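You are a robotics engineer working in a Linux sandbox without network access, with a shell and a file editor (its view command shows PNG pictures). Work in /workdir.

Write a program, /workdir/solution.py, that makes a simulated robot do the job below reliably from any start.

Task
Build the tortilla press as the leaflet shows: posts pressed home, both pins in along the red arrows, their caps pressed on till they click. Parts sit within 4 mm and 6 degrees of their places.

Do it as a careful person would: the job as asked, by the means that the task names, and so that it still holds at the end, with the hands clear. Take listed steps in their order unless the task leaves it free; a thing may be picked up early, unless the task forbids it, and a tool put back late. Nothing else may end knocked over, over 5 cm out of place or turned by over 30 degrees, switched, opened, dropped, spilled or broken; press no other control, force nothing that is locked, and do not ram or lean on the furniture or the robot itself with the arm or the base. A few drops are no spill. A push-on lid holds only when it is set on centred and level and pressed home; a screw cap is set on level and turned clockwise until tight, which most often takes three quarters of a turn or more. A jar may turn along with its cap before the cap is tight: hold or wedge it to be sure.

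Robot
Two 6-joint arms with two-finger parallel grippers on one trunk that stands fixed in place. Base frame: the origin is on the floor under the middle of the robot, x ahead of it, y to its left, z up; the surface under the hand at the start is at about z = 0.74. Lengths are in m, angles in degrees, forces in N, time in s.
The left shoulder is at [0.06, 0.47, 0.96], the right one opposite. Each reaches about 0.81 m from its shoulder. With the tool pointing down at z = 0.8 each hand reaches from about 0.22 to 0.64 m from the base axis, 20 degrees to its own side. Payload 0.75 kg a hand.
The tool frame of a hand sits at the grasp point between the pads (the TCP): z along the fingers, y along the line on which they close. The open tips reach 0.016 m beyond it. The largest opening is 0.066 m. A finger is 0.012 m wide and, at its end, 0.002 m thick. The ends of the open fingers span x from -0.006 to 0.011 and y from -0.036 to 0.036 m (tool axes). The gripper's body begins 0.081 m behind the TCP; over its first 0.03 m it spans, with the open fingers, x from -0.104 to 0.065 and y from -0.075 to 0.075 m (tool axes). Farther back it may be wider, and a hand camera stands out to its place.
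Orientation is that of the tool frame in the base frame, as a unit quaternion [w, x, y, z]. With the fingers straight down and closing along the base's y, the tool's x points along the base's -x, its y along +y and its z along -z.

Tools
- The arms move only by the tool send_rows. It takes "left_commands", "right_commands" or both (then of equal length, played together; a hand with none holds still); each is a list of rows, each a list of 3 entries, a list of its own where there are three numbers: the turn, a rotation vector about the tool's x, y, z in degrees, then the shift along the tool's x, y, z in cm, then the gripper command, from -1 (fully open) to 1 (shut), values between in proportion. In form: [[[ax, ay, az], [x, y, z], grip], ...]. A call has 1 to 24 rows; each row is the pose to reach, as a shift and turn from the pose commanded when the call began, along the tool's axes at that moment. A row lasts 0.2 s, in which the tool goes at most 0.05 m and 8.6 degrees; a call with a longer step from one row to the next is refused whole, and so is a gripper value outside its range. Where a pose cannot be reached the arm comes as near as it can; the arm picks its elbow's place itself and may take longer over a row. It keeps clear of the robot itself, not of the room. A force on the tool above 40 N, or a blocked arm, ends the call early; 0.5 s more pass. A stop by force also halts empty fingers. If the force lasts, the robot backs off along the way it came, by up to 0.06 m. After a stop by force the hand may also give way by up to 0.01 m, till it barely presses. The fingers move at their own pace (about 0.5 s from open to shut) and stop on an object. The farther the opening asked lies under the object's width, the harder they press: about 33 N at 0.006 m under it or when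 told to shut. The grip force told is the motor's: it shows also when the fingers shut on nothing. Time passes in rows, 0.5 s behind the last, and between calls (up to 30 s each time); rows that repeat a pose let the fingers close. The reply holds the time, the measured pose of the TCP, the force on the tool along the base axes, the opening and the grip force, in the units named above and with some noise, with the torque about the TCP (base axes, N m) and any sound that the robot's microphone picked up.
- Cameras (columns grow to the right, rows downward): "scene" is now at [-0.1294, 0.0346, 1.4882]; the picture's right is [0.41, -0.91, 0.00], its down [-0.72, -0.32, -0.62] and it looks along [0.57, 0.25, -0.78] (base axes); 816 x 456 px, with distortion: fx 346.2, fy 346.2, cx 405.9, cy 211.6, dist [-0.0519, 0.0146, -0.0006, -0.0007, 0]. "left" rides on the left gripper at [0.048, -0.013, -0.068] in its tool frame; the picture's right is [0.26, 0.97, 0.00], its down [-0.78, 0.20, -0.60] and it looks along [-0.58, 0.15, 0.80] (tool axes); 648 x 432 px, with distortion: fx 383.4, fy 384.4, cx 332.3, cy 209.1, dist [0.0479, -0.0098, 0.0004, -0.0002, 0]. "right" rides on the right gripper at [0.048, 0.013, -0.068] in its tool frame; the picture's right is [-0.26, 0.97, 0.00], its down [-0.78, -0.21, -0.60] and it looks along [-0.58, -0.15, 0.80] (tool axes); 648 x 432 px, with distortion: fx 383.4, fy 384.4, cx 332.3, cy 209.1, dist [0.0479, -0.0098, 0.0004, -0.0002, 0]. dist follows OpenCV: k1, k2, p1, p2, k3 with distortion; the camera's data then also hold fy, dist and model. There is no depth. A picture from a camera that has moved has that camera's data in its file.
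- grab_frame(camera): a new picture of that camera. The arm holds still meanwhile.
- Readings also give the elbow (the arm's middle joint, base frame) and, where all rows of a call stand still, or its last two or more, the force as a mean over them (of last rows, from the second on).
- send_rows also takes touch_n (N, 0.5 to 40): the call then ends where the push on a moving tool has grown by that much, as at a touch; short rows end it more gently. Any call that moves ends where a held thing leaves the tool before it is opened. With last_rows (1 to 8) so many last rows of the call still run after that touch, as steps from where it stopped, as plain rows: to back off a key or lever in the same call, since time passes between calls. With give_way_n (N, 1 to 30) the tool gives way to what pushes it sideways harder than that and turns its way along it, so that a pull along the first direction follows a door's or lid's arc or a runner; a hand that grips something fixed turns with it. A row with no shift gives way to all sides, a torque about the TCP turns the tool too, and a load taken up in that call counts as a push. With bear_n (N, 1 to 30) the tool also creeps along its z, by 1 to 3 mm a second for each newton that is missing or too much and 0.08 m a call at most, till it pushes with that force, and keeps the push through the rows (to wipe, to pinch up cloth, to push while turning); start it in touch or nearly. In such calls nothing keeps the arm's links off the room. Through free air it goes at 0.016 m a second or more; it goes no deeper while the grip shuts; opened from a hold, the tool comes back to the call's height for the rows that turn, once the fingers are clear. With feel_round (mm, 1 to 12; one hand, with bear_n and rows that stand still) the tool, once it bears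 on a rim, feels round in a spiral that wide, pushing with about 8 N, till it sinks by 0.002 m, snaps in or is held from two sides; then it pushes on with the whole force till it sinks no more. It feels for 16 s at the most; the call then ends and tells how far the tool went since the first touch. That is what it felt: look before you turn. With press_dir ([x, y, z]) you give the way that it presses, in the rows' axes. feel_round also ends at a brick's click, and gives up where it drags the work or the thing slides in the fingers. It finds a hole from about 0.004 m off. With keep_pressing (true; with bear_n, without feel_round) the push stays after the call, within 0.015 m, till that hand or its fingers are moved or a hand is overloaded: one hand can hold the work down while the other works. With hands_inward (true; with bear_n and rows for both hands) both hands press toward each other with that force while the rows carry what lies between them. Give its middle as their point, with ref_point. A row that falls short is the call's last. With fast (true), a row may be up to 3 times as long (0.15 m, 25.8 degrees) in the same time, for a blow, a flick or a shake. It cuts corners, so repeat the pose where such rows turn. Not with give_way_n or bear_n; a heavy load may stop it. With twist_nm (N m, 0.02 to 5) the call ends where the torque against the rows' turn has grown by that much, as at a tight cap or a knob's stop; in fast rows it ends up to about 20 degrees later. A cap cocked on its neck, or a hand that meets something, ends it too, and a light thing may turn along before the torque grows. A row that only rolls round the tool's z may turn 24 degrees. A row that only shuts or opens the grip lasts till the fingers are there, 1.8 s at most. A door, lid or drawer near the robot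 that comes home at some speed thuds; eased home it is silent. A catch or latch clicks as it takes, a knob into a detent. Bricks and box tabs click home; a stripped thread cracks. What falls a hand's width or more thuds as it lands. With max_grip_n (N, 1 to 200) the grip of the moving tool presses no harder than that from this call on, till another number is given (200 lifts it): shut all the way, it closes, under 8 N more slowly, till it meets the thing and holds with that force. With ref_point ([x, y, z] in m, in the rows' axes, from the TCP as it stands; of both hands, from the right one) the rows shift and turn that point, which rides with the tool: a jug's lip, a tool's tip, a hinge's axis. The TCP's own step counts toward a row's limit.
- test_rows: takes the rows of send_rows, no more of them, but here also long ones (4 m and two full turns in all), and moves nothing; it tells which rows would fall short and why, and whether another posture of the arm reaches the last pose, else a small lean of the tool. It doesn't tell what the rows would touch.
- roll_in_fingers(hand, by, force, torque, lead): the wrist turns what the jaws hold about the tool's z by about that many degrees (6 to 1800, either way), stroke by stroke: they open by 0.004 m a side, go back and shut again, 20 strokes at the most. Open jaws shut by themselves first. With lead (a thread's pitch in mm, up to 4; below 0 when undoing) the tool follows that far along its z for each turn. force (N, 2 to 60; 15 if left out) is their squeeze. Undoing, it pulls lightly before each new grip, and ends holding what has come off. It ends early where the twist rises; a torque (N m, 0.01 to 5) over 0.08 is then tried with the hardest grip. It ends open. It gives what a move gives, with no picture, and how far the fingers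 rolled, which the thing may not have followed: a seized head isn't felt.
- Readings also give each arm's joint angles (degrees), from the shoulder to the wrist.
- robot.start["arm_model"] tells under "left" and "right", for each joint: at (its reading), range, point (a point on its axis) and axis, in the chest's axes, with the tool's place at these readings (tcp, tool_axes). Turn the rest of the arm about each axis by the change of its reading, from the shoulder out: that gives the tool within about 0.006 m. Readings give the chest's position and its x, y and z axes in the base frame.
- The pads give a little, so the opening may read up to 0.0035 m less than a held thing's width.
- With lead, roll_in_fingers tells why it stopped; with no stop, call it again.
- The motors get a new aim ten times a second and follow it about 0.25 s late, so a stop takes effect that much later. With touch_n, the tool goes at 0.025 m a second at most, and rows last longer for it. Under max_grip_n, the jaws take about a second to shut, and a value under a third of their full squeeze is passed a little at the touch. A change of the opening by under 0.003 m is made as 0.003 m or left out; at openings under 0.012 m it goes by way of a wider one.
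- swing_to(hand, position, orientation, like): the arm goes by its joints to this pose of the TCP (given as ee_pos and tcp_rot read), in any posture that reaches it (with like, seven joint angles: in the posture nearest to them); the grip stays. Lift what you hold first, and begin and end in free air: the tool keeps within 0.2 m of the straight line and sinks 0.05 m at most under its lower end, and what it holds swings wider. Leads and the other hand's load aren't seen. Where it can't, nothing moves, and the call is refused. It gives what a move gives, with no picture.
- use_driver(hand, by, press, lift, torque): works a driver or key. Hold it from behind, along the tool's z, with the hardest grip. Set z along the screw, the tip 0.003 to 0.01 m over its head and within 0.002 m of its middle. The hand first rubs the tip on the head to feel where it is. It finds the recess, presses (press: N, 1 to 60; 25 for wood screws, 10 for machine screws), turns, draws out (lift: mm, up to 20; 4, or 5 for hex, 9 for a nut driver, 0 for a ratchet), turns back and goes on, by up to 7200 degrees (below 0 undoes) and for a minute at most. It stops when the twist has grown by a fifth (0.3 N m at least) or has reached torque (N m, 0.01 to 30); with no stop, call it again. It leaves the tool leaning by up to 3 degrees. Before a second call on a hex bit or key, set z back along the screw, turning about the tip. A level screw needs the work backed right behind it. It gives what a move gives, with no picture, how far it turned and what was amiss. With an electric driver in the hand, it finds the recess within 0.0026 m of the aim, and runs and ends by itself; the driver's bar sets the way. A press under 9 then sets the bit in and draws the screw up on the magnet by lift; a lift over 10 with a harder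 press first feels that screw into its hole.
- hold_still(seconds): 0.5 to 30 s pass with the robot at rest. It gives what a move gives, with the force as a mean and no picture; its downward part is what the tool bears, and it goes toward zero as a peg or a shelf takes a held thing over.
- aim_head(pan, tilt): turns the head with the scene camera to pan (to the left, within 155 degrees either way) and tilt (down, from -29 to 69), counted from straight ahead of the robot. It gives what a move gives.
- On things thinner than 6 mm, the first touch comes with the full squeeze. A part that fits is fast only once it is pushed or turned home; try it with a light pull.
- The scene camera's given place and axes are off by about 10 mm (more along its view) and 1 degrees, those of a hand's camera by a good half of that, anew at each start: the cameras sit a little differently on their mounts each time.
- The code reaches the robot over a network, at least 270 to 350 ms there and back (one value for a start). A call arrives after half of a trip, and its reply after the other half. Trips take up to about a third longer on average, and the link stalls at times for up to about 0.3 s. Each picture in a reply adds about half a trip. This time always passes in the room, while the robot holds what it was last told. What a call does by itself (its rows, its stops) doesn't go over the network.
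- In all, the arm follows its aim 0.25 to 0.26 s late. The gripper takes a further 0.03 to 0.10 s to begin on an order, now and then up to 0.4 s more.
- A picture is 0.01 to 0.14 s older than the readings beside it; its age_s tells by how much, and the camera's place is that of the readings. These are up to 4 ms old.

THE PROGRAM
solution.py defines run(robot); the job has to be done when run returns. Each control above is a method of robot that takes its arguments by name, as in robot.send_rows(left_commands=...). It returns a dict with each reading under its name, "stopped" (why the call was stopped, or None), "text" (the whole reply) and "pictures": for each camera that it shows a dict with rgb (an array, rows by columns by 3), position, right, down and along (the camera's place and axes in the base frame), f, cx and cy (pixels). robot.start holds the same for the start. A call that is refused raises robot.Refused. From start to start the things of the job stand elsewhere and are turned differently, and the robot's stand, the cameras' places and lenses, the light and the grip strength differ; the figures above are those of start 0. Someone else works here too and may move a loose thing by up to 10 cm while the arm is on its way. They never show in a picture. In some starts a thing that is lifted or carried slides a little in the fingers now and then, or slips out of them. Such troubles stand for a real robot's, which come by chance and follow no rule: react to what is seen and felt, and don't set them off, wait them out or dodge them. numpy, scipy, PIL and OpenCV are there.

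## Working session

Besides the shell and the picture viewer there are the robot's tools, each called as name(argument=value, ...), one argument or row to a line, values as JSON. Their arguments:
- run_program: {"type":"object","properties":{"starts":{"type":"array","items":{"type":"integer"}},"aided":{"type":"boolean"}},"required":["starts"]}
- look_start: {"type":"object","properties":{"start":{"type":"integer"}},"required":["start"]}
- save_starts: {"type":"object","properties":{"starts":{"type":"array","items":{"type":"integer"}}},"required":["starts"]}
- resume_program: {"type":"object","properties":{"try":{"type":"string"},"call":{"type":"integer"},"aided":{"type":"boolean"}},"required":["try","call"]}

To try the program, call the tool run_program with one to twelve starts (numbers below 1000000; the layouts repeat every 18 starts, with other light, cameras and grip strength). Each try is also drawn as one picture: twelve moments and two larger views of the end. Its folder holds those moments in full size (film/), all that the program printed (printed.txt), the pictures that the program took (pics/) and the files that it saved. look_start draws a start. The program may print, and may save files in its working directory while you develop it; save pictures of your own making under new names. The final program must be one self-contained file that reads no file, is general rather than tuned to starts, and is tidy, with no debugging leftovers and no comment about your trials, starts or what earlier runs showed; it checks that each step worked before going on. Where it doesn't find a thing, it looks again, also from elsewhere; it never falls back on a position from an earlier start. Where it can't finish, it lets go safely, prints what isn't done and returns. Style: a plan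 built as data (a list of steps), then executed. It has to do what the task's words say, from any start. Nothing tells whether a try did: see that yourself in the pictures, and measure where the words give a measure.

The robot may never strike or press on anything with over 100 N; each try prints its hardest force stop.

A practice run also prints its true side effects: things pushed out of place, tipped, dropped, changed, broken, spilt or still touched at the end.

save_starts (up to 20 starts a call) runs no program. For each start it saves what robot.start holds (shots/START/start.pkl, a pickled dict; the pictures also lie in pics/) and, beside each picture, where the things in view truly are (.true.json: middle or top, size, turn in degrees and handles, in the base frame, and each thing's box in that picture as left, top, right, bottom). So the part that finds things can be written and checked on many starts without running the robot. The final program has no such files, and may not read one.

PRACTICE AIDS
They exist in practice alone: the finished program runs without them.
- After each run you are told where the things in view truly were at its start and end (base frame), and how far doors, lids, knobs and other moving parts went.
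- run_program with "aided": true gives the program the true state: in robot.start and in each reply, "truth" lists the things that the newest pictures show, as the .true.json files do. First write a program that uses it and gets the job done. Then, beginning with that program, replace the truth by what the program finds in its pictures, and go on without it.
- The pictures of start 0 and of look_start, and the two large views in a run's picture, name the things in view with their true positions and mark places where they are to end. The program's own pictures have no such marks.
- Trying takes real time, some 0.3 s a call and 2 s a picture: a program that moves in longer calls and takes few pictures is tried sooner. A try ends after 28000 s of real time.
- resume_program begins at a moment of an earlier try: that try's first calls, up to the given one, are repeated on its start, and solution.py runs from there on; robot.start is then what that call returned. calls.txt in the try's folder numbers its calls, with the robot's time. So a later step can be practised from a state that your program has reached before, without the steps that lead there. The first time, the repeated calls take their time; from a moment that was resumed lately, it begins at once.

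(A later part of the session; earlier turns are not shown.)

```bash
cd /workdir && cat dev/devrt.py; cat dev/replay.py; cat dev/mont.py; sed -n 225,354p runs/030_start232/calls.txt | tr '\n' ';'; ls runs/030_start232/pics | grep png | tail -70 | tr '\n' ' '
```

```text
# development runtime: logging, overlays, truth
import pickle, sys, traceback, os, functools, time as _time
np.set_printoptions(suppress=True, linewidth=200, precision=4)
LOG = open('log.txt', 'w'); DEPTH = [0]; REC = [None]; T0 = _time.process_time()
def say(*a):
    r = REC[0]
    _print(f'#{r.n if r else 0:<4}' + ' ' * DEPTH[0], *a, file=LOG); LOG.flush()
_print = print
def print(*a):
    _print(f'#{REC[0].n}', *a); say('PRINT', *a); e = sys.exc_info()[1]
    if e is not None and not isinstance(e, Trouble): say(traceback.format_exc()); _print('BUG', traceback.format_exc()[-400:])
class Rec:
    def __init__(s, robot):
        s.r = robot; s.log = []; s.start = robot.start; s.Refused = robot.Refused; s.last = robot.start; s.n = 0; s.truth = robot.start.get('truth'); s.b = None
        s.log.append(('start', {}, s.strip(robot.start))); REC[0] = s
    def strip(s, r):
        d = {k: v for k, v in r.items() if k != 'pictures'}
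        d['pictures'] = {c: {k: v for k, v in p.items() if k != 'rgb'} for c, p in r.get('pictures', {}).items()}
        return d
    def __getattr__(s, n):
        def f(**k):
            s.n += 1
            try: r = getattr(s.r, n)(**k)
            except s.Refused as e:
                s.log.append((n, k, str(e))); say('REFUSED', n, e); raise
            s.log.append((n, k, s.strip(r)))
            if 'left_ee_pos' in r: s.last = r
            if n == 'grab_frame': s.truth = r.get('truth')
            if r.get('stopped'): say('STOPPED', r['stopped'])
            for l in r.get('text', '').split('\n'):
                if l and not l.startswith(('time', 'left_', 'right_', 'chest', 'head pan', 'left joints', 'right joints', 'stopped', 'stops so far')) and n != 'grab_frame': say('TEXT', l[:200])
            return r
        return f
    def save(s): pickle.dump(s.log, open('log.pkl', 'wb'))
def overlay(p, n):
    im = cv2.convertScaleAbs(p.rgb[:, :, ::-1], alpha=1.3)
    for f in p.fits.values():
        if not hasattr(f, 'edges'): continue
        for uv, g in zip(f.edges.uv, f.good):
            x, y = np.rint(uv).astype(int)
            if 0 <= x < im.shape[1] and 0 <= y < im.shape[0]: im[y:y + 2, x:x + 2] = (0, 255, 0) if g > .4 else (255, 0, 255)
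    if p.size[0] < 700: im = cv2.rotate(im, cv2.ROTATE_180)
    cv2.putText(im, f'{n} {p.camera[:5]}', (3, 14), 0, .5, (0, 255, 255), 1)
    cv2.imwrite(f'v{n:04d}.jpg', im, [cv2.IMWRITE_JPEG_QUALITY, 85])
def mm(T): return (twist_of(T) * [1e3, 1e3, 1e3, 57.3, 57.3, 57.3]).round(1)
def kind_of(n):
    return next((k for k in ('base', 'plate', 'lever', 'rest', 'short post', 'tall post', 'pin', 'cap') if k in n), None)
MID = {'base': (0, 0, .017), 'plate': (0, .021, .021), 'lever': (0, .1275, .011), 'short post': (0, 0, .014), 'tall post': (0, 0, .025), 'pin': (.040, 0, 0), 'cap': (.01, 0, 0), 'rest': (0, 0, .008)}
def truth_err(b, name):
    t = b.robot.truth; w = b.world
    if not t or name not in w.kind: return ''
    c = move(w.at(name), MID[KIT[name]]); cs = [np.array(x['centre']) for x in t if kind_of(x['name']) == KIT[name]]
    if not cs: return ''
    return 'err ' + str(((c - min(cs, key=lambda x: norm(x - c))) * 1e3).round(1))
_spot = Looker.spot
def spot(self, picture, name, stays=False):
    before = self.world.at(name, picture.camera)
    r = _spot(self, picture, name, stays); f = picture.fits[name]
    if r is not None:
        say(f'{picture.camera[:5]} {name}: {r} seen {f.seen:.0f} sh {f.share:.2f} su {getattr(f, "surprise", 0):.0f}', mm(inv(before) @ f.T), truth_err(self, name))
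        overlay(picture, self.robot.n)
    else: say(f'{picture.camera[:5]} {name}: unseen')
    return r
Looker.spot = spot
_find = Looker.find
def find(self, picture, name, thorough=False):
    r = _find(self, picture, name, thorough)
    say('find', picture.camera[:5], name, thorough, r, *((f'sh {picture.fits[name].share:.2f}', mm(self.world.at(name)), truth_err(self, name)) if r else ())); overlay(picture, self.robot.n); return r
Looker.find = find
def brief(x):
    if isinstance(x, Place): return x.kind + str((x.goal[:3, 3] * 1e3).round())
    if isinstance(x, Grasps): return 'G' + str(mm(x.poses[0]).round()) if len(x.poses) == 1 else 'G*'
    if isinstance(x, np.ndarray): return str(mm(x).round()) if x.shape == (4, 4) else str(x.round(3 if abs(x).max(initial=0) < 3 else 0)) if x.size < 8 else '[..]'
    if isinstance(x, (float, np.floating)): return f'{x:.4g}'
    if isinstance(x, (list, tuple)): return '(' + ' '.join(map(brief, x)) + ')'
    if isinstance(x, dict): return '{' + ' '.join(map(str, x)) + '}'
    if callable(x) or isinstance(x, Shape): return '.'
    return str(x)
def trace(cls, name, after=None, before=True):
    if not hasattr(cls, name): return
    f = getattr(cls, name)
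    @functools.wraps(f)
    def g(self, *a, **k):
        if before: say('>', name, *[brief(x)[:90] for x in a], *[f'{n}={brief(v)[:40]}' for n, v in k.items()])
        DEPTH[0] += before; t = _time.process_time()
        try: r = f(self, *a, **k)
        finally: DEPTH[0] -= before
        if after: say('<', name, after(self, r, *a), f'cpu {_time.process_time() - t:.1f}' if _time.process_time() - t > 1 else '')
        return r
    setattr(cls, name, g)
def feel(b, side):
    r = b.robot.last
    return f"{side} p {(b.world.at(side)[:3, 3] * 1e3).round(1)} F {r.get(side + '_ft_force')} op {b.arms[side].opening}" + (f' tau {burden(side, b.world.joints(side), 5):.2f} q {b.world.q[side][1:3].round(1)}' if b.arms[side].weight > 3 else '')
def stand(b, name, place):
    o, a, d = b.standing(name, place); T = b.world.at(name, 'base')
    return f'out {o * 1e3:.1f} aside {a * 1e3:.1f} deg {d:.1f} {mm(inv(nearest_goal(place, T)) @ T)}'
for n in 'survey take_stock seek confirm close_on back_off let_go pick set_down pass_over pick_for bring draw_in set_aside haul_in clear_away centre_base slide_base stand_aside lift_and_centre make_room press_briskly lay_down_and_forget line_up offer enter regrip begin finish recover steady check_press empty_hand'.split(): trace(Builder, n)
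for n in 'transfers by_table by_air best_slide'.split(): trace(Builder, n, lambda s, r, *a: brief(r[0]), False)
trace(Builder, 'take_view', lambda s, r, *a: r, False)
trace(Builder, 'route', lambda s, r, *a: f'{a[0]} {len(r)} {r[-1].round()}', False)
trace(Builder, 'settle', lambda s, r, *a: f'{r * 1e3:.2f}', False)
trace(Builder, 'hold', lambda s, r, side, name, g: f'{feel(s, side)} off {mm(s.world.local[name] @ g.poses[0])}', False)
trace(Builder, 'inspect', lambda s, r, c, name, place: stand(s, name, place), False)
trace(Builder, 'advance', lambda s, r, side, name, place, *a: f'{brief(a[:2])} met {r:.1f} {stand(s, name, place)} {feel(s, side)}', False)
trace(Builder, 'push', lambda s, r, loads, *a: ' | '.join(f'{brief(l[1])} {feel(s, side)}' for side, l in loads.items()), False)
trace(Builder, 'picks', lambda s, r, side, name, *a: f'{side} {name} {r.costs.min():.1f} n {np.isfinite(r.costs).sum()}', False)
trace(Builder, 'placings', lambda s, r, side, name, *a: f'{side} {name} {r.costs.min():.1f} n {np.isfinite(r.costs).sum()}', False)
def keep(b, index):
    d = dict(b.__dict__); d.pop('robot'); d['seats'] = {n: tuple(p) for n, p in d['seats'].items()}; d['at_work'] = None
    d['fixtures'] = [(T, s.__dict__) for T, s in d['fixtures']]; d['world'] = d['world'].__dict__; d['arms'] = {s: a.__dict__ for s, a in d['arms'].items()}
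    pickle.dump((index, b.robot.n, d), open(f'state{index:02d}_{b.robot.n}.pkl', 'wb'))
def restore(robot, blob):
    index, robot.n, d = blob['state']; robot.start = blob['start']; b = Builder.__new__(Builder)
    def make(cls, dd): o = cls(); o.__dict__.update(dd); return o
    d['fixtures'] = [(T, make(Shape, s)) for T, s in d['fixtures']]; d['world'] = make(World, d['world']); d['arms'] = {s: make(Arm, a) for s, a in d['arms'].items()}
    d['seats'] = {n: Place(*p) for n, p in d.get('seats', {}).items()}
    b.__dict__.update(d); b.robot = robot
    return b, index
_carry = carry_out
def carry_out(builder, label, *a):
    if label not in [s[0] for s in PLAN]: return _carry(builder, label, *a)
    index = [s[0] for s in PLAN].index(label); REC[0].b = builder
    try: keep(builder, index)
    except Exception: say('KEEP FAILED', traceback.format_exc())
    say(f'======== {index} {label}  t={builder.robot.last.get("time")} cpu={_time.process_time() - T0:.0f}')
    if index >= STOP_AT: raise SystemExit
    return _carry(builder, label, *a)
STOP_AT = 99; RESUME = None
_run = run
def run(robot):
    robot = Rec(robot)
    try:
        if RESUME:
            import base64, zlib
            b, index = restore(robot, pickle.loads(zlib.decompress(base64.b64decode(RESUME))))
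            pickle.dump(dict(robot.start), open('start.pkl', 'wb'))
            build(b, PLAN[index:])
        else:
            pickle.dump(dict(robot.start), open('start.pkl', 'wb')); _run(robot)
    except SystemExit: pass
    except Exception: say(traceback.format_exc()); _print(traceback.format_exc()[-500:])
    finally: robot.save(); say('END', robot.last.get('time'), f'cpu={_time.process_time() - T0:.0f}')
_take_in = Looker.take_in
def take_in(self, picture, name, fit, *a):
    _take_in(self, picture, name, fit, *a)
    say('take_in', picture.camera[:5], name, f'seen {fit.seen:.0f} sh {fit.share:.2f} merit {fit.merit:.1f}', 'axis', self.world.at(name)[:3, 0].round(2), truth_err(self, name)); overlay(picture, self.robot.n)
Looker.take_in = take_in
_make_out = Looker.find_mouth
def make_out(self, name):
    global locate
    say('> make_out', name); real = locate; got = []
    def spy(*a):
        f = real(*a); got.append(f.merit)
        if len(got) % 14 == 0: say('  merits', np.maximum(got[-14:], -5).round().astype(int))
        return f
    locate = spy
    try: _make_out(self, name)
    finally: locate = real
Looker.find_mouth = make_out
_tally = Fit.tally
def tally(self, shape, edges, seen, good): self.edges, self.good = edges, good; _tally(self, shape, edges, seen, good)
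Fit.tally = tally
def _rays(self, pixels):
    K = np.array([[self.focal[0], 0, self.centre[0]], [0, self.focal[1], self.centre[1]], [0, 0, 1]])
    xy = cv2.undistortPoints(np.asarray(pixels, float).reshape(-1, 1, 2), K, self.dist)[:, 0]
    return np.c_[xy, np.ones(len(xy))]
Picture.rays = _rays
# replays a run with its own solution.py and dumps every spot() with the state before it
import sys,glob,pickle,os,copy,importlib.util,numpy as np,cv2
def pics(d):
    L=pickle.load(open(d+'/log.pkl','rb'));fs=sorted((f for f in glob.glob(d+'/pics/*.png') if not os.path.basename(f).startswith('000')),key=lambda f:int(os.path.basename(f).split('_')[0]))
    ns=[i for i,l in enumerate(L) if l[0]=='grab_frame' and not isinstance(l[2],str)];return L,dict(zip(ns,fs))
class Refused(Exception): pass
class Play:
    Refused=Refused
    def __init__(s,d): s.L,s.P=pics(d);s.start=pickle.load(open(d+'/start.pkl','rb'));s.i=0
    def __getattr__(s,n):
        def f(**k):
            s.i+=1
            if s.i>=len(s.L): raise SystemExit
            l=s.L[s.i];assert l[0]==n,(s.i,n,l[0])
            if isinstance(l[2],str): raise Refused(l[2])
            r=copy.deepcopy(l[2])
            if n=='grab_frame': r['pictures'][k['camera']]['rgb']=cv2.imread(s.P[s.i])[:,:,::-1].copy()
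            return r
        return f
if __name__=='__main__':
    d=glob.glob(f'/workdir/runs/{sys.argv[1]}*')[0];o='/tmp/rp/'+os.path.basename(d);os.makedirs(o,exist_ok=True);os.chdir(o)
    sp=importlib.util.spec_from_file_location('sol',d+'/solution.py');S=importlib.util.module_from_spec(sp);sys.modules['sol']=S;sp.loader.exec_module(S)
    R=Play(d);out=[];spot=S.Looker.spot;S.overlay=lambda *a:0;S.keep=lambda *a:0
    def spy(self,p,name,stays=False):
        w=self.world;cam=p.camera.split()[0];i=max(n for n in R.P if n<=R.i and R.P[n].endswith(cam+'.png'))
        e=dict(n=i,file=R.P[i],camera=cam,name=name,kind=w.kind[name],parent=w.parent[name],T=w.at(name,p.camera),cov=w.doubt(name,p.camera),screens=self.screens(p.camera,name),
               hidden=np.packbits(p.hidden),table=p.table,local=w.local[name],cam=w.at(p.camera),hand=w.at(w.parent[name],p.camera) if w.parent[name] else None,truth=R.L[i][2].get('truth'))
        e['result']=r=spot(self,p,name,stays);f=p.fits[name];e.update(fit=f.T,share=f.share,seen=f.seen,after=w.at(name,p.camera));out.append(e);return r
    S.Looker.spot=spy;S.run(R);pickle.dump(out,open(f'/tmp/rp/{os.path.basename(d)}.pkl','wb'));print(len(out),R.i,len(R.L))
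import cv2,sys,numpy as np,os
def mont(fs,out,cols=2,scale=1,rot=True):
    ims=[]
    for f in fs:
        im=cv2.imread(f) if isinstance(f,str) else f
        if rot and isinstance(f,str) and "scene" not in f and not f.endswith("jpg"): im=cv2.rotate(im,cv2.ROTATE_180)
        im=cv2.resize(im,None,fx=scale,fy=scale,interpolation=cv2.INTER_AREA if scale<1 else cv2.INTER_CUBIC)
        if isinstance(f,str): cv2.putText(im,os.path.basename(f)[:-4],(3,14),0,.5,(0,255,255),1)
        ims.append(im)
    H=max(i.shape[0] for i in ims);W=max(i.shape[1] for i in ims)
    ims=[np.pad(i,((0,H-i.shape[0]),(0,W-i.shape[1]),(0,0))) for i in ims]
    while len(ims)%cols: ims.append(ims[0]*0)
    cv2.imwrite(out,np.vstack([np.hstack(ims[i:i+cols]) for i in range(0,len(ims),cols)]))
if __name__=='__main__':
    mont([f for f in sys.argv[4:] if __import__("os").path.exists(f)],sys.argv[1],int(sys.argv[2]),float(sys.argv[3]))
225 454.9 s grab_frame;226 457.8 s send_rows;227 459.5 s send_rows;228 465.6 s swing_to;229 466.0 s grab_frame;230 466.5 s grab_frame;231 469.1 s send_rows;232 469.5 s grab_frame;233 470.0 s grab_frame;234 472.5 s send_rows;235 474.3 s send_rows;236 476.2 s send_rows;237 478.1 s send_rows;238 480.0 s send_rows;239 482.3 s send_rows;240 482.6 s grab_frame;241 483.2 s grab_frame;242 486.1 s send_rows;243 488.1 s send_rows;244 490.3 s send_rows;245 492.4 s send_rows;246 494.5 s send_rows;247 496.6 s send_rows;248 498.2 s send_rows;249 500.8 s send_rows;250 502.9 s send_rows;251 503.2 s grab_frame;252 503.7 s grab_frame;253 506.8 s swing_to;254 511.3 s swing_to;255 511.7 s grab_frame;256 514.0 s send_rows;257 516.4 s swing_to;258 516.7 s grab_frame;259 519.6 s send_rows;260 520.1 s grab_frame;261 522.7 s send_rows;262 524.6 s send_rows;263 526.3 s send_rows;264 530.4 s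 send_rows;265 532.4 s send_rows;266 533.9 s send_rows;267 536.4 s send_rows;268 538.5 s send_rows;269 538.9 s grab_frame;270 541.8 s swing_to;271 542.2 s grab_frame;272 545.9 s send_rows;273 548.7 s swing_to;274 549.1 s grab_frame;275 552.0 s send_rows;276 552.4 s grab_frame;277 554.9 s send_rows;278 556.5 s send_rows;279 559.0 s send_rows;280 559.4 s grab_frame;281 565.7 s send_rows;282 569.4 s send_rows;283 571.2 s send_rows;284 571.6 s grab_frame;285 573.5 s send_rows;286 577.0 s swing_to;287 577.4 s grab_frame;288 580.3 s send_rows;289 580.8 s grab_frame;290 583.3 s send_rows;291 585.0 s send_rows;292 586.8 s send_rows;293 590.0 s send_rows;294 590.3 s grab_frame;295 592.9 s swing_to;296 596.6 s send_rows;297 597.0 s grab_frame;298 597.8 s grab_frame;299 599.8 s send_rows;300 600.1 s grab_frame;301 600.9 s grab_frame;302 603.0 s send_rows;303 603.4 s grab_frame;304 605.9 s send_rows;305 610.1 s send_rows;306 611.8 s send_rows;307 612.2 s grab_frame;308 615.0 s send_rows;309 617.0 s send_rows;310 619.1 s send_rows;311 621.0 s send_rows;312 623.5 s send_rows;313 625.5 s send_rows;314 625.9 s grab_frame;315 628.2 s swing_to;316 628.6 s grab_frame;317 634.5 s send_rows;318 637.5 s swing_to;319 637.9 s grab_frame;320 642.7 s send_rows;321 645.5 s swing_to;322 645.9 s grab_frame;323 648.6 s send_rows;324 649.0 s grab_frame;325 651.5 s send_rows;326 653.4 s send_rows;327 655.0 s send_rows;328 657.6 s send_rows;329 658.0 s grab_frame;330 660.0 s send_rows;331 663.9 s send_rows;332 665.8 s send_rows;333 666.1 s grab_frame;334 667.0 s grab_frame;335 668.9 s send_rows;336 669.3 s grab_frame;337 670.1 s grab_frame;338 672.1 s send_rows;339 672.4 s grab_frame;340 673.3 s grab_frame;341 675.3 s send_rows;342 675.7 s grab_frame;343 678.6 s send_rows;344 683.1 s send_rows;345 684.5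 s send_rows;346 684.9 s grab_frame;347 687.6 s send_rows;348 689.8 s send_rows;349 691.8 s send_rows;350 693.5 s send_rows;351 696.0 s send_rows;352 698.0 s send_rows;353 698.4 s grab_frame;354 700.7 s swing_to;158_right.png 160_left.png 161_right.png 171_left.png 172_right.png 176_scene.png 179_right.png 188_right.png 192_right.png 194_right.png 199_right.png 203_right.png 206_left.png 207_right.png 210_left.png 211_right.png 217_left.png 218_right.png 228_left.png 229_right.png 232_scene.png 235_right.png 237_right.png 242_right.png 249_right.png 252_left.png 254_left.png 260_left.png 263_left.png 267_right.png 268_left.png 270_right.png 271_left.png 279_right.png 280_left.png 291_right.png 292_left.png 295_scene.png 298_left.png 300_left.png 309_left.png 312_scene.png 315_right.png 317_right.png 321_right.png 326_right.png 329_left.png 331_left.png 336_left.png 339_left.png 340_scene.png 342_left.png 343_scene.png 345_left.png 349_left.png 356_left.png 358_scene.png 361_left.png 364_left.png 366_left.png 371_left.png 376_left.png 377_scene.png 379_left.png 380_scene.png 382_left.png 383_scene.png 385_left.png 389_left.png 396_left.png 
```

```bash
cd /workdir/runs/030_start232/pics && python3 ../../../dev/mont.py /tmp/m.png 3 0.75 326_right.png 329_left.png 331_left.png 336_left.png 339_left.png 342_left.png 345_left.png 349_left.png 356_left.png 361_left.png 364_left.png 366_left.png
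```

```text
(no output)
```

View /tmp/m.png

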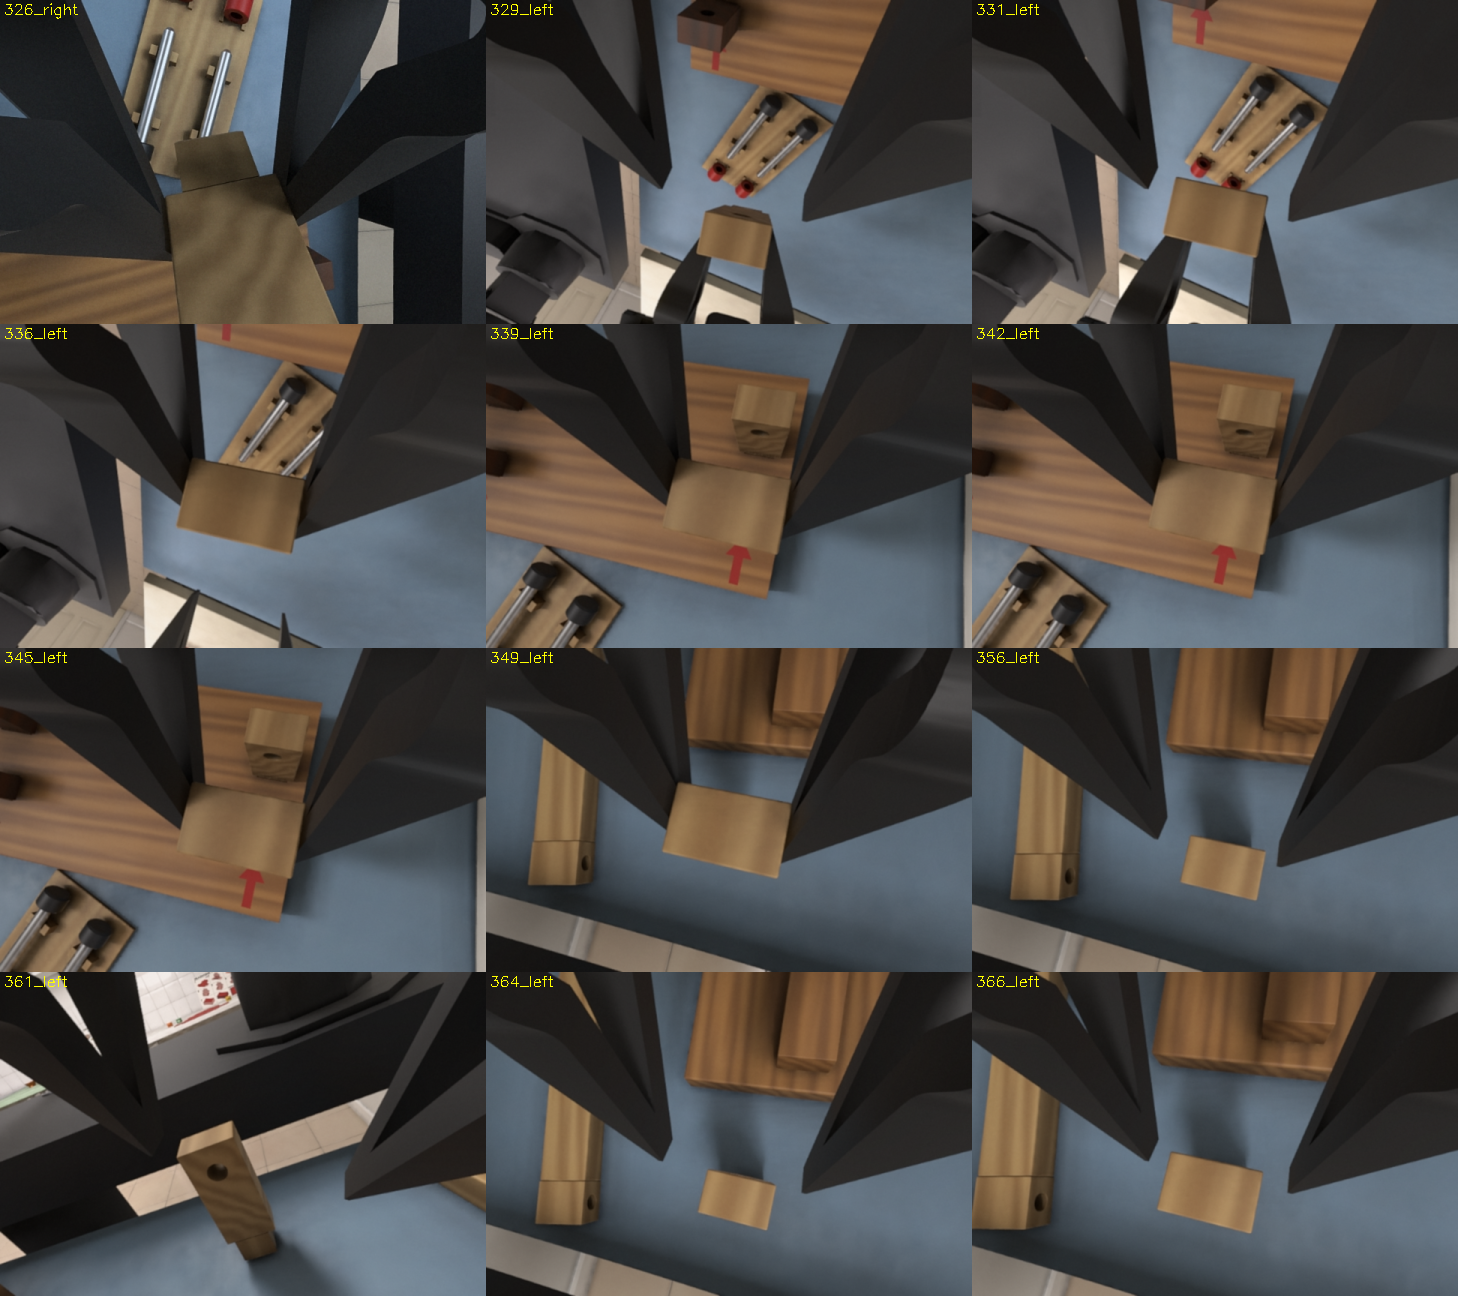

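```bash
cd /workdir/runs/030_start231/pics && python3 ../../../dev/mont.py /tmp/m.png 3 0.7 028_left.png 030_left.png 038_left.png; cat /workdir/dev/endcheck.py | head -40
```

```text
# checks pasted end truths: start | base x y yaw | plate x y z yaw | lever x y z yaw | 2 pins x y z | 2 short | 2 tall | 2 caps
import sys,numpy as np
for line in open(sys.argv[1]):
    if not line.strip(): continue
    f=[np.array(p.split(),float) for p in line.split('|')]
    n,(bx,by,yaw),plate,lever=int(f[0][0]),f[1],f[2],f[3];pins,short,tall,caps=[p.reshape(2,3) for p in f[4:8]]
    c,s=np.cos(np.radians(yaw)),np.sin(np.radians(yaw));L=lambda p:np.array([c*(p[0]-bx)+s*(p[1]-by),-s*(p[0]-bx)+c*(p[1]-by),p[2]])*1e3
    err={};err['plate']=np.linalg.norm(L(plate)-(0,21,795));err['lever']=np.linalg.norm(L(lever)-(0,15.5,827))
    err['posts']=max(np.linalg.norm(L(p)-(np.sign(L(p)[0])*29,y,z)) for ps,y,z in((short,112,788),(tall,-112,799)) for p in ps)
    err['pins']=max(np.linalg.norm(L(p)-((1,112,804) if p[2]<.815 else (1,-112,826))) for p in pins)
    err['caps']=max(np.linalg.norm(L(p)-((51,112,804) if p[2]<.815 else (51,-112,826))) for p in caps)
    d=[1e3*np.linalg.norm(p-k) for p in pins for k in caps if abs(p[2]-k[2])<.005]
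    print(n,*[f'{k} {v:.1f}' for k,v in err.items()],'turn',plate[3]-yaw,lever[3]-yaw,'cap-pin',np.round(d,1))
```

View /tmp/m.png

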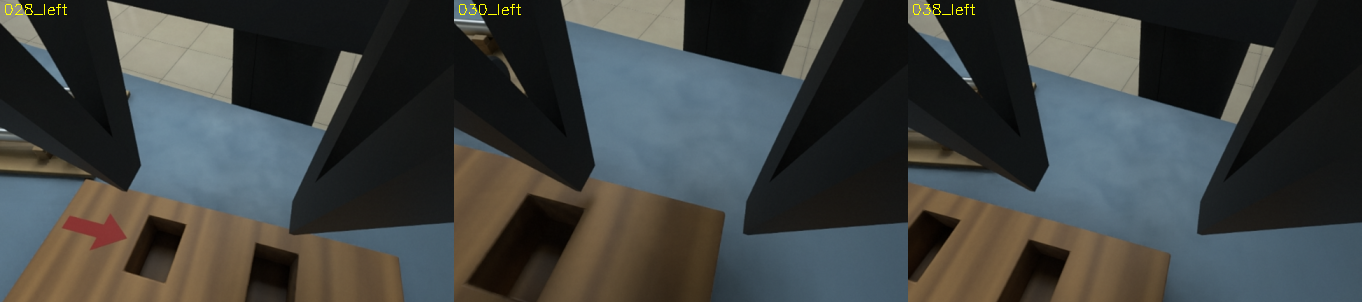

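View /workdir/runs/030_start224/film.png

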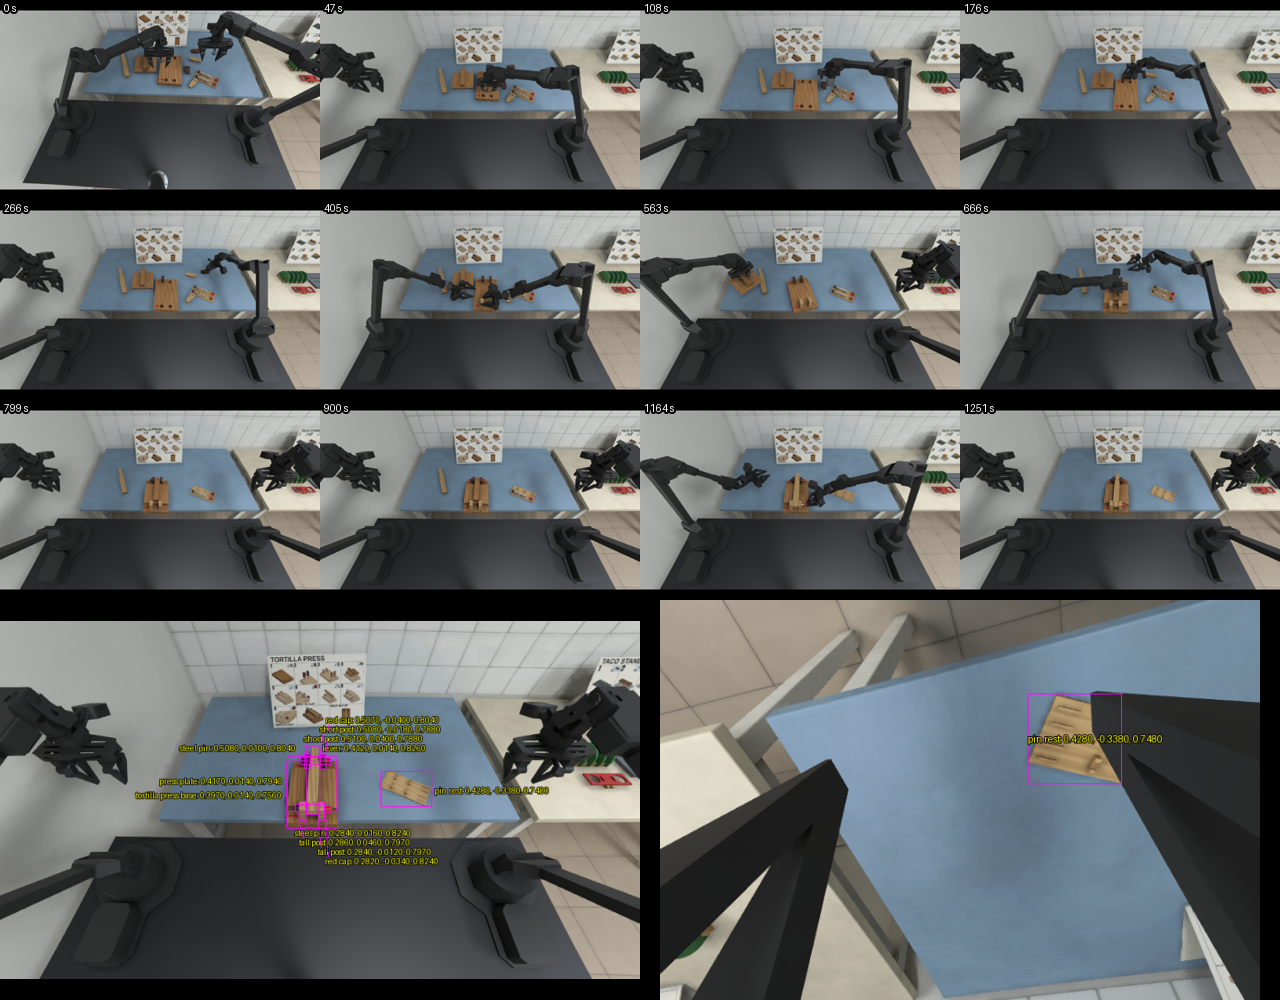

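```bash
cd /workdir && cat src/i_plan.py
```

```text
from h_look import *

# ---------------------------------------------------------------- choosing grasps and postures

TIP = 0.0158
ROUND_PARTS = ('pin', 'cap')
WEIGHT = {'plate': 5.0, 'lever': 1.0, 'pin': 0.65}
LEANS = 0, 15, -15, 30, -30, 50, -50


class Place(NamedTuple):
    """Where a part belongs on the base: it goes in along a way, for a stroke, led by a point of its own."""
    kind: str
    goal: np.ndarray
    way: np.ndarray
    stroke: float
    lead: tuple


class Grasps(NamedTuple):
    """Tool poses in a part's frame, with the width between the pads and a cost for each."""
    poses: np.ndarray
    widths: np.ndarray
    costs: np.ndarray

    def only(self, index):
        return Grasps(*(field[np.atleast_1d(index)] for field in self))


def pinches(point, closing, angles, depth, width, cost=0.0):
    """Grasps about a point, closing along an axis of the part, with the fingertips that far past the point."""
    angles, rolls = grid(angles, [0, 180])
    across = {'x': Rz(-90), 'y': Rz(0), 'z': Rx(90)}[closing]
    poses = pose(None, point) @ across @ Ry(angles) @ Rz(rolls) @ shift(-PAD[0], 0, depth - TIP)
    return Grasps(poses, np.full(len(poses), width), np.full(len(poses), cost))


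def joined(*sets):
    return Grasps(*map(np.concatenate, zip(*sets)))


def prods(face, azimuths):
    """Tool poses with the shut fingertips just off a face, whose z points into the part."""
    azimuths, tilts = grid(azimuths, [-30, -15, 0, 15, 30, 45])
    off = 0.001 + 0.005 * np.sin(np.radians(abs(tilts)))
    poses = face @ Rz(azimuths) @ shift(z=-off) @ Ry(tilts) @ shift(-PAD[0], 0, -TIP)
    return Grasps(poses, np.zeros(len(poses)), ((tilts - 10) / 30) ** 2)


def post_grasps(kind, width):
    top, around = POST_HEIGHT[kind], np.arange(0, 360, 15)
    return joined(pinches((0, 0, top - 0.018), 'y', around, 0.006, width),
                  pinches((0, 0, top - 0.028), 'y', around, 0.006, width, 0.2),
                  pinches((0, 0, 0.008), 'y', np.r_[0:121:15, 240:360:15], 0.006, width, 0.2),
                  pinches((0, 0, top - 0.029), 'x', around, 0.007, 0.02, 0.3))


GRASPS = {
    'short post': post_grasps('short post', 0.036),
    'tall post': post_grasps('tall post', 0.032),
    'plate': pinches((0, 0.006, 0.0305), 'x', np.arange(130, 231, 10), 0.007, 0.036),
    'lever': joined(*[pinches((0, y, 0.011), closing, np.r_[-45:46:15, 135:226:15] + turned, 0.007, width, cost)
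                      for y, cost in ((0.117, 0), (0.085, 0.6), (0.149, 0.6))
                      for closing, width, turned in (('x', 0.036, 0), ('z', 0.022, 90))]),
    'pin': joined(pinches((-0.008, 0, 0), 'y', np.arange(90, 181, 15), 0.005, 2 * KNOB),
                  pinches((0.044, 0, 0), 'y', np.arange(135, 226, 15), 0.005, 0.0098),
                  pinches((0.068, 0, 0), 'y', [180, 205, 230], 0.005, 0.0098, 1.0)),
    'cap': joined(pinches((0.011, 0, 0), 'y', [165, 180, 195], 0.004, 2 * KNOB),
                  pinches((0.011, 0, 0.002), 'y', [135, 150, 210, 225, 240, 255], 0.0045, 2 * KNOB),
                  pinches((0.013, 0, 0), 'y', [270], 0.005, 2 * KNOB)),
}
PRODS = {'pin': prods(shift(-HEAD) @ Ry(90), [0]), 'cap': prods(shift(CAP) @ Ry(-90), [0]),
         **{kind: prods(shift(z=top) @ Ry(180), np.arange(0, 360, 30)) for kind, top in POST_HEIGHT.items()}}
SPINS = Rx(np.arange(0, 360, 15))
SAME = {'pin': SPINS, 'cap': SPINS, 'plate': Rx([0]), 'lever': np.array([Rx(0), shift(z=0.022) @ Ry(180)]),
        'short post': Rz([0, 180]), 'tall post': Rz([0, 180])}
# How much wider than a part the fingers stand, and that at each of the stops on the way to pick it up or place it.
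OPEN_BY, LET_GO_BY = 0.016, 0.010
PICKING, PLACING = [OPEN_BY] * 3 + [0, 0], [0, 0, LET_GO_BY, LET_GO_BY]


def likest(kind, T, model):
    """Of the frames that describe a symmetric part at T, the one nearest to a model."""
    if kind in ROUND_PARTS:
        M = inv(T) @ model
        return T @ Rx(np.degrees(np.arctan2(M[2, 1] - M[1, 2], M[1, 1] + M[2, 2])))
    return min(T @ SAME.get(kind, Rx([0])), key=lambda frame: gap(frame, model)[1])


def nearest_goal(place, T):
    return likest(place.kind, place.goal, T)


def slant(grasps, place):
    """What it costs to push a pin or a cap with the fingers askew to it. A pin goes in by its head, best in view."""
    if place.kind not in ROUND_PARTS:
        return 0.0
    cost = 1.2 * (1 - grasps.poses[:, :3, 2] @ place.way)
    if place.kind == 'cap':
        return cost
    return np.where(move(grasps.poses, PAD)[:, 0] > 0.005, np.inf, cost + 0.5 * (grasps.poses[:, 0, 0] > 0.3))


def pressing(place, T):
    """What it costs to press a post with the tool at T: that takes aiming lower, but never into the robot's trunk."""
    if 'post' not in place.kind:
        return 0.0
    lower = shift(z=-np.array([0.02, 0.035, 0.055]))[:, None] @ T.reshape(-1, 4, 4)
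    room = clearance([(lower.reshape(-1, 4, 4), hand(0.036))], [(np.eye(4), TRUNK)], False)
    return 2.0 * (room < 0.003).reshape(3, *T.shape[:-2]).sum(0)


def heft(side, kind, T):
    """What it costs to hold a part with the tool at T, so far out that the shoulder can't lift it."""
    excess = burden(side, joints_for(side, T, 1), WEIGHT.get(kind, 0.0)) - LIFTABLE
    return 4 * np.fmax(excess, 0) ** 2


def strain(q):
    """How awkward postures are: near a joint's end, stretched out, or with the wrist straight."""
    margin = np.minimum(q - LOWEST, HIGHEST - q)
    cost = 2 * np.sum(np.clip(1 - margin / 16, 0, None) ** 2, -1)
    cost += (np.clip(60 - q[..., 2], 0, None) / 25) ** 2 + (np.clip(28 - abs(q[..., 4]), 0, None) / 14) ** 2
    return np.where((margin > 0.5).all(-1), cost, np.inf)


def pick_stops(T):
    """The tool's way to a grasp at T: hovering, close by, there, shut and lifted."""
    return np.stack([shift(z=0.03) @ T @ shift(z=-0.035), T @ shift(z=-0.022), T, T, shift(z=0.04) @ T])


def place_stops(T, way, stroke):
    """The tool's way to set a part in with the tool at T: hovering, entering, home and drawn back."""
    entering = pose(None, -(stroke + 0.003) * way) @ T
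    return np.stack([pose(None, 0.025 * Z - 0.015 * way) @ entering, entering, T, T @ shift(z=-0.03)])


class Choice(NamedTuple):
    """For each of some grasps: the cost, the first posture, and which of the part's equivalent frames it is for."""
    costs: np.ndarray
    postures: np.ndarray
    frames: np.ndarray


class Planner(Looker):
    """Works out how a part gets from where it is into a hand that can set it in its place."""

    def rough(self, side, stops):
        """Cost of paths of tool poses by the arm's postures alone, and those postures, for both bends of the wrist."""
        q = np.stack([joints_for(side, stops, flip) for flip in (1, -1)], 1)
        cost = strain(q - self.world.offsets[side]).max(0) + 0.25 * norm((q[0] - PARKED) * SWEEP, axis=-1)
        return np.where(np.isfinite(cost) & (abs(np.diff(q, axis=0)).max((0, -1), initial=0) < 45), cost, np.inf), q

    def rate(self, side, stops, openings, obstacles, extra=0.0, most=400):
        """Cost of paths of tool poses, all things considered, and the posture at the start of each."""
        costs, q = self.rough(side, stops)
        openings = np.broadcast_to(np.round(openings, 3), stops.shape[:2])
        low = (hand(0.03).skin @ stops[..., 2, :3, None] + stops[..., 2, 3, None, None]).min((0, 2, 3)) < TABLE - 0.003
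        costs = np.where(low, np.inf, costs + extra)
        flips, paths = np.unravel_index(np.argsort(costs, None)[:min(most, np.isfinite(costs).sum())], costs.shape)
        crowding = np.zeros(len(paths))
        for k in reversed(range(len(stops))):
            for opening in np.unique(openings[k, paths]):
                some = np.flatnonzero((openings[k, paths] == opening) & np.isfinite(crowding))
                if len(some):
                    bodies = arm_bodies(side, q[k, flips[some], paths[some]], opening)
                    above = clearance(bodies, [])
                    room = np.minimum(clearance(bodies, obstacles, False) - 0.008 * (k == 0 and len(stops) > 1),
                                      clearance([(bodies[0][0], BULK)], obstacles) - 0.009)
                    touching = np.minimum(room, above) < 0.001
                    crowded = np.where(touching, np.inf, 1.5 * np.clip(1 - room / 0.012, 0, None) ** 2)
                    crowding[some] = np.maximum(crowding[some], crowded)
        total = np.full(costs.shape, np.inf)
        total[flips, paths] = costs[flips, paths] + crowding
        return total.min(0), q[0, total.argmin(0), range(total.shape[1])]

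    def choose(self, side, frames, grasps, stops, openings, obstacles, extra=0.0):
        """Rates each grasp on each of a part's equivalent frames and keeps the best frame for each."""
        count = len(grasps.poses)
        paths = stops((frames[:, None] @ grasps.poses).reshape(-1, 4, 4))
        costs, q = self.rate(side, paths, np.tile(grasps.widths + np.array(openings)[:, None], len(frames)), obstacles,
                             np.broadcast_to(grasps.costs + extra, (len(frames), count)).ravel())
        best = costs.reshape(-1, count).argmin(0)
        return Choice(costs[best * count + range(count)], q[best * count + range(count)], best)

    def around(self, name):
        """The obstacles to plan with: the arms make way, and the part itself is meant to be touched."""
        return self.bodies([name, *SIDES])

    def picks(self, side, name, grasps, T=None):
        """Rates grasps for picking a part up where it lies, or at T."""
        T, kind = self.world.at(name) if T is None else T, KIT[name]
        frames = T @ (SPINS if kind in ROUND_PARTS else Rx([0]))
        if kind in ROUND_PARTS:
            frames = frames @ Rx(-np.degrees(np.arctan2(T[2, 1], T[2, 2])))
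        tilt = angle((T @ grasps.poses)[:, :3, 2], -Z) * (kind in ('plate', 'lever'))
        extra = (tilt / 50) ** 2 + np.minimum(heft(side, kind, T @ grasps.poses), 2.5)
        choice = self.choose(side, frames, grasps, pick_stops, PICKING, self.around(name), extra)
        return choice._replace(frames=frames[choice.frames])

    def placings(self, side, name, grasps, place):
        """Rates grasps for setting a part in its place."""
        base = self.world.at('base')
        way, frames = base[:3, :3] @ place.way, base @ place.goal @ SAME[place.kind]
        if place.kind in ROUND_PARTS:
            frames = pose(None, -0.004 * way) @ frames
        tools = frames[:, None] @ grasps.poses
        extra = slant(grasps, place) + pressing(place, tools) + heft(side, place.kind, tools)
        choice = self.choose(side, frames, grasps, lambda T: place_stops(T, way, place.stroke), PLACING,
                             self.around(name), extra)
        return choice._replace(frames=SAME[place.kind][choice.frames])

    def holding(self, side):
        """The grasp that a hand has now, in each of the part's equivalent frames."""
        name = self.world.held(side)
        poses = inv(self.world.local[name] @ (Rx([0]) if KIT[name] in ROUND_PARTS else SAME[KIT[name]]))
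        return Grasps(poses, np.full(len(poses), self.arms[side].opening), np.zeros(len(poses)))

    def inside_edge(self, points):
        """How far points lie inside the table's edge."""
        return np.minimum(points[..., :2] - self.table[0], self.table[1] - points[..., :2]).min(-1)

    def free_spots(self, name, rest, keep_off):
        """Poses in which a part, resting so, could be set down on the table well clear of all else."""
        shape, wanted = self.world.shape(name), 0.014 if name == 'plate' else 0.028
        x, y, yaw = grid(np.arange(0.27, 0.62, 0.04), np.arange(-0.48, 0.49, 0.04), np.arange(0, 360, 30))
        spots = shift(x, y, TABLE) @ Rz(yaw) @ rest
        spots = spots[self.inside_edge(move(spots, shape.points)).min(1) > 0.025]
        side = self.world.parent[name]
        if side in SIDES and self.overburdened(side):
            spots = spots[joints_for(side, spots @ inv(self.world.local[name]), 1)[:, 1] > self.world.joints(side)[1]]
        spots = spots[self.rng.permutation(len(spots))[:900]]
        return spots[clearance([(spots, shape)], self.around(name) + list(keep_off), False) > wanted]

    def by_table(self, name, starts, ends, keep_off=(), anyhow=False):
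        """The cheapest way of setting a part down for another grasp: cost, giver, its grasp, the spot and the posture.

        A cap is stood on its mouth, lest it roll. Where any way will do, a part may lie on another face or lean."""
        kind, choice = KIT[name], slice(None if anyhow else 1)
        rests = RESTS[kind][1::-1] if kind == 'cap' else RESTS[kind][choice]
        for rest in [lying(kind, Ry(lean) @ rest) for lean in LEANS[choice] for rest in rests]:
            cost, *how = self.by_spots(name, rest, self.free_spots(name, rest, keep_off), starts, ends)
            if how:
                break
        return cost, *how

    def by_spots(self, name, rest, spots, starts, ends):
        """As by_table, for one way of resting and the given spots."""
        grasps = GRASPS[KIT[name]]
        if not len(spots):
            return (np.inf,)

        def cheapest(side, grasps, costs):
            """For each spot, roughly the least cost over the grasps that keep off the table."""
            above = clearance([(shift(z=TABLE) @ rest @ grasps.poses, hand(0.04))], []) > 0.001
            index = np.flatnonzero(above & np.isfinite(costs))
            index = index[np.argsort(costs[index])[:24]]
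            T = (spots[:, None] @ grasps.poses[index]).reshape(1, -1, 4, 4)
            return (self.rough(side, T)[0].min(0).reshape(len(spots), -1) + costs[index]).min(1, initial=np.inf)

        giving = np.array([cheapest(side, *start) for side, start in starts.items()])
        total = giving.min(0) + np.min([cheapest(side, grasps, costs) for side, costs in ends.items()], 0)
        best = (np.inf,)
        for tried, i in enumerate(np.argsort(total + 0.3 * self.rng.random(len(spots)))[:40]):
            if total[i] < best[0] - 0.3 and (tried < 8 or best[0] > 6):
                giver = list(starts)[giving[:, i].argmin()]
                held, costs = starts[giver]
                down = self.setting_down(giver, name, held, spots[i], costs)
                up = min((self.picks(side, name, grasps, spots[i]).costs + after).min() for side, after in ends.items())
                k = down.costs.argmin()
                if down.costs[k] + up < best[0]:
                    best = (down.costs[k] + up, giver, k, spots[i], down.postures[k])
        return best

    def setting_down(self, side, name, grasps, spot, extra=0.0):
        return self.choose(side, spot[None], grasps, lambda T: place_stops(T, -Z, 0.005), PLACING,
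                           self.around(name), extra)

    def by_air(self, name, giver, held, costs, after):
        """The cheapest way of passing a part to the other hand: cost, the giver's grasp and posture, the taker's."""
        kind, taker, rng, count = KIT[name], OTHER[giver], self.rng, 250
        grasps, obstacles = GRASPS[kind], self.around(name)
        wanted = np.flatnonzero(np.isfinite(after))
        wanted = wanted[np.argsort(after[wanted])[:24]]
        spin, wanted = grid(np.arange(0, 360, 30) if kind in ROUND_PARTS else [0], wanted)
        taking = Rx(spin) @ grasps.poses[wanted]
        where = shift(rng.uniform(0.33, 0.45, count), rng.uniform(-0.12, 0.12, count), rng.uniform(0.87, 0.94, count))
        azimuth, tilt, roll = (rng.uniform(*limits, count) for limits in ((20, 130), (80, 180), (0, 360)))
        tools = where @ Rz(SIDES[giver] * azimuth) @ Ry(tilt) @ Rz(roll)
        giving, giver_q = self.rate(giver, np.stack([tools, tools @ shift(z=-0.05)]), 0.05, obstacles, most=2 * count)
        usable, best, rated = np.flatnonzero(np.isfinite(giving)), (np.inf,), 0
        for g in np.argsort(costs)[:40]:
            if not costs[g] < best[0] or not len(wanted) or not len(usable) or rated > 7:
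                break
            own, room = hand(held.widths[g] + LET_GO_BY), np.zeros(len(taking))
            for width in np.unique(grasps.widths[wanted]):
                some = grasps.widths[wanted] == width
                room[some] = np.min([clearance([(taking[some] @ shift(z=-back), hand(width + OPEN_BY))],
                                               [(held.poses[g] @ shift(z=-away), own)], False)
                                     for back, away in ((0, 0), (0.012, 0), (0.03, 0), (0, 0.015))], 0)
            fits = np.flatnonzero(room > 0.0025)
            parts = tools[usable] @ inv(held.poses[g])
            T = (parts[:, None] @ taking[fits]).reshape(-1, 4, 4)
            crowding = 2 * np.clip(1 - room[fits] / 0.02, 0, None) ** 2
            extra = (giving[usable, None] + after[wanted[fits]] + crowding).ravel()
            if not len(T):
                continue
            rated += 1
            total, q = self.rate(taker, np.stack([T @ shift(z=-0.06), T]), 0.05, obstacles, extra + costs[g], 40)
            for i in np.argsort(total)[:min(12, np.isfinite(total).sum())]:
                a, t = usable[i // len(fits)], fits[i % len(fits)]
                arms = clearance(arm_bodies(taker, q[i][None], 0.05), arm_bodies(giver, giver_q[a], 0.05), False)[0]
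                carried = clearance([(parts[[i // len(fits)]], SHAPES[kind])], obstacles)[0]
                if arms > 0.02 and carried > 0.025:
                    if total[i] < best[0]:
                        best = (total[i], g, giver_q[a], Rx(spin[t]), grasps.only(wanted[t]), q[i])
                    break
        return best
```

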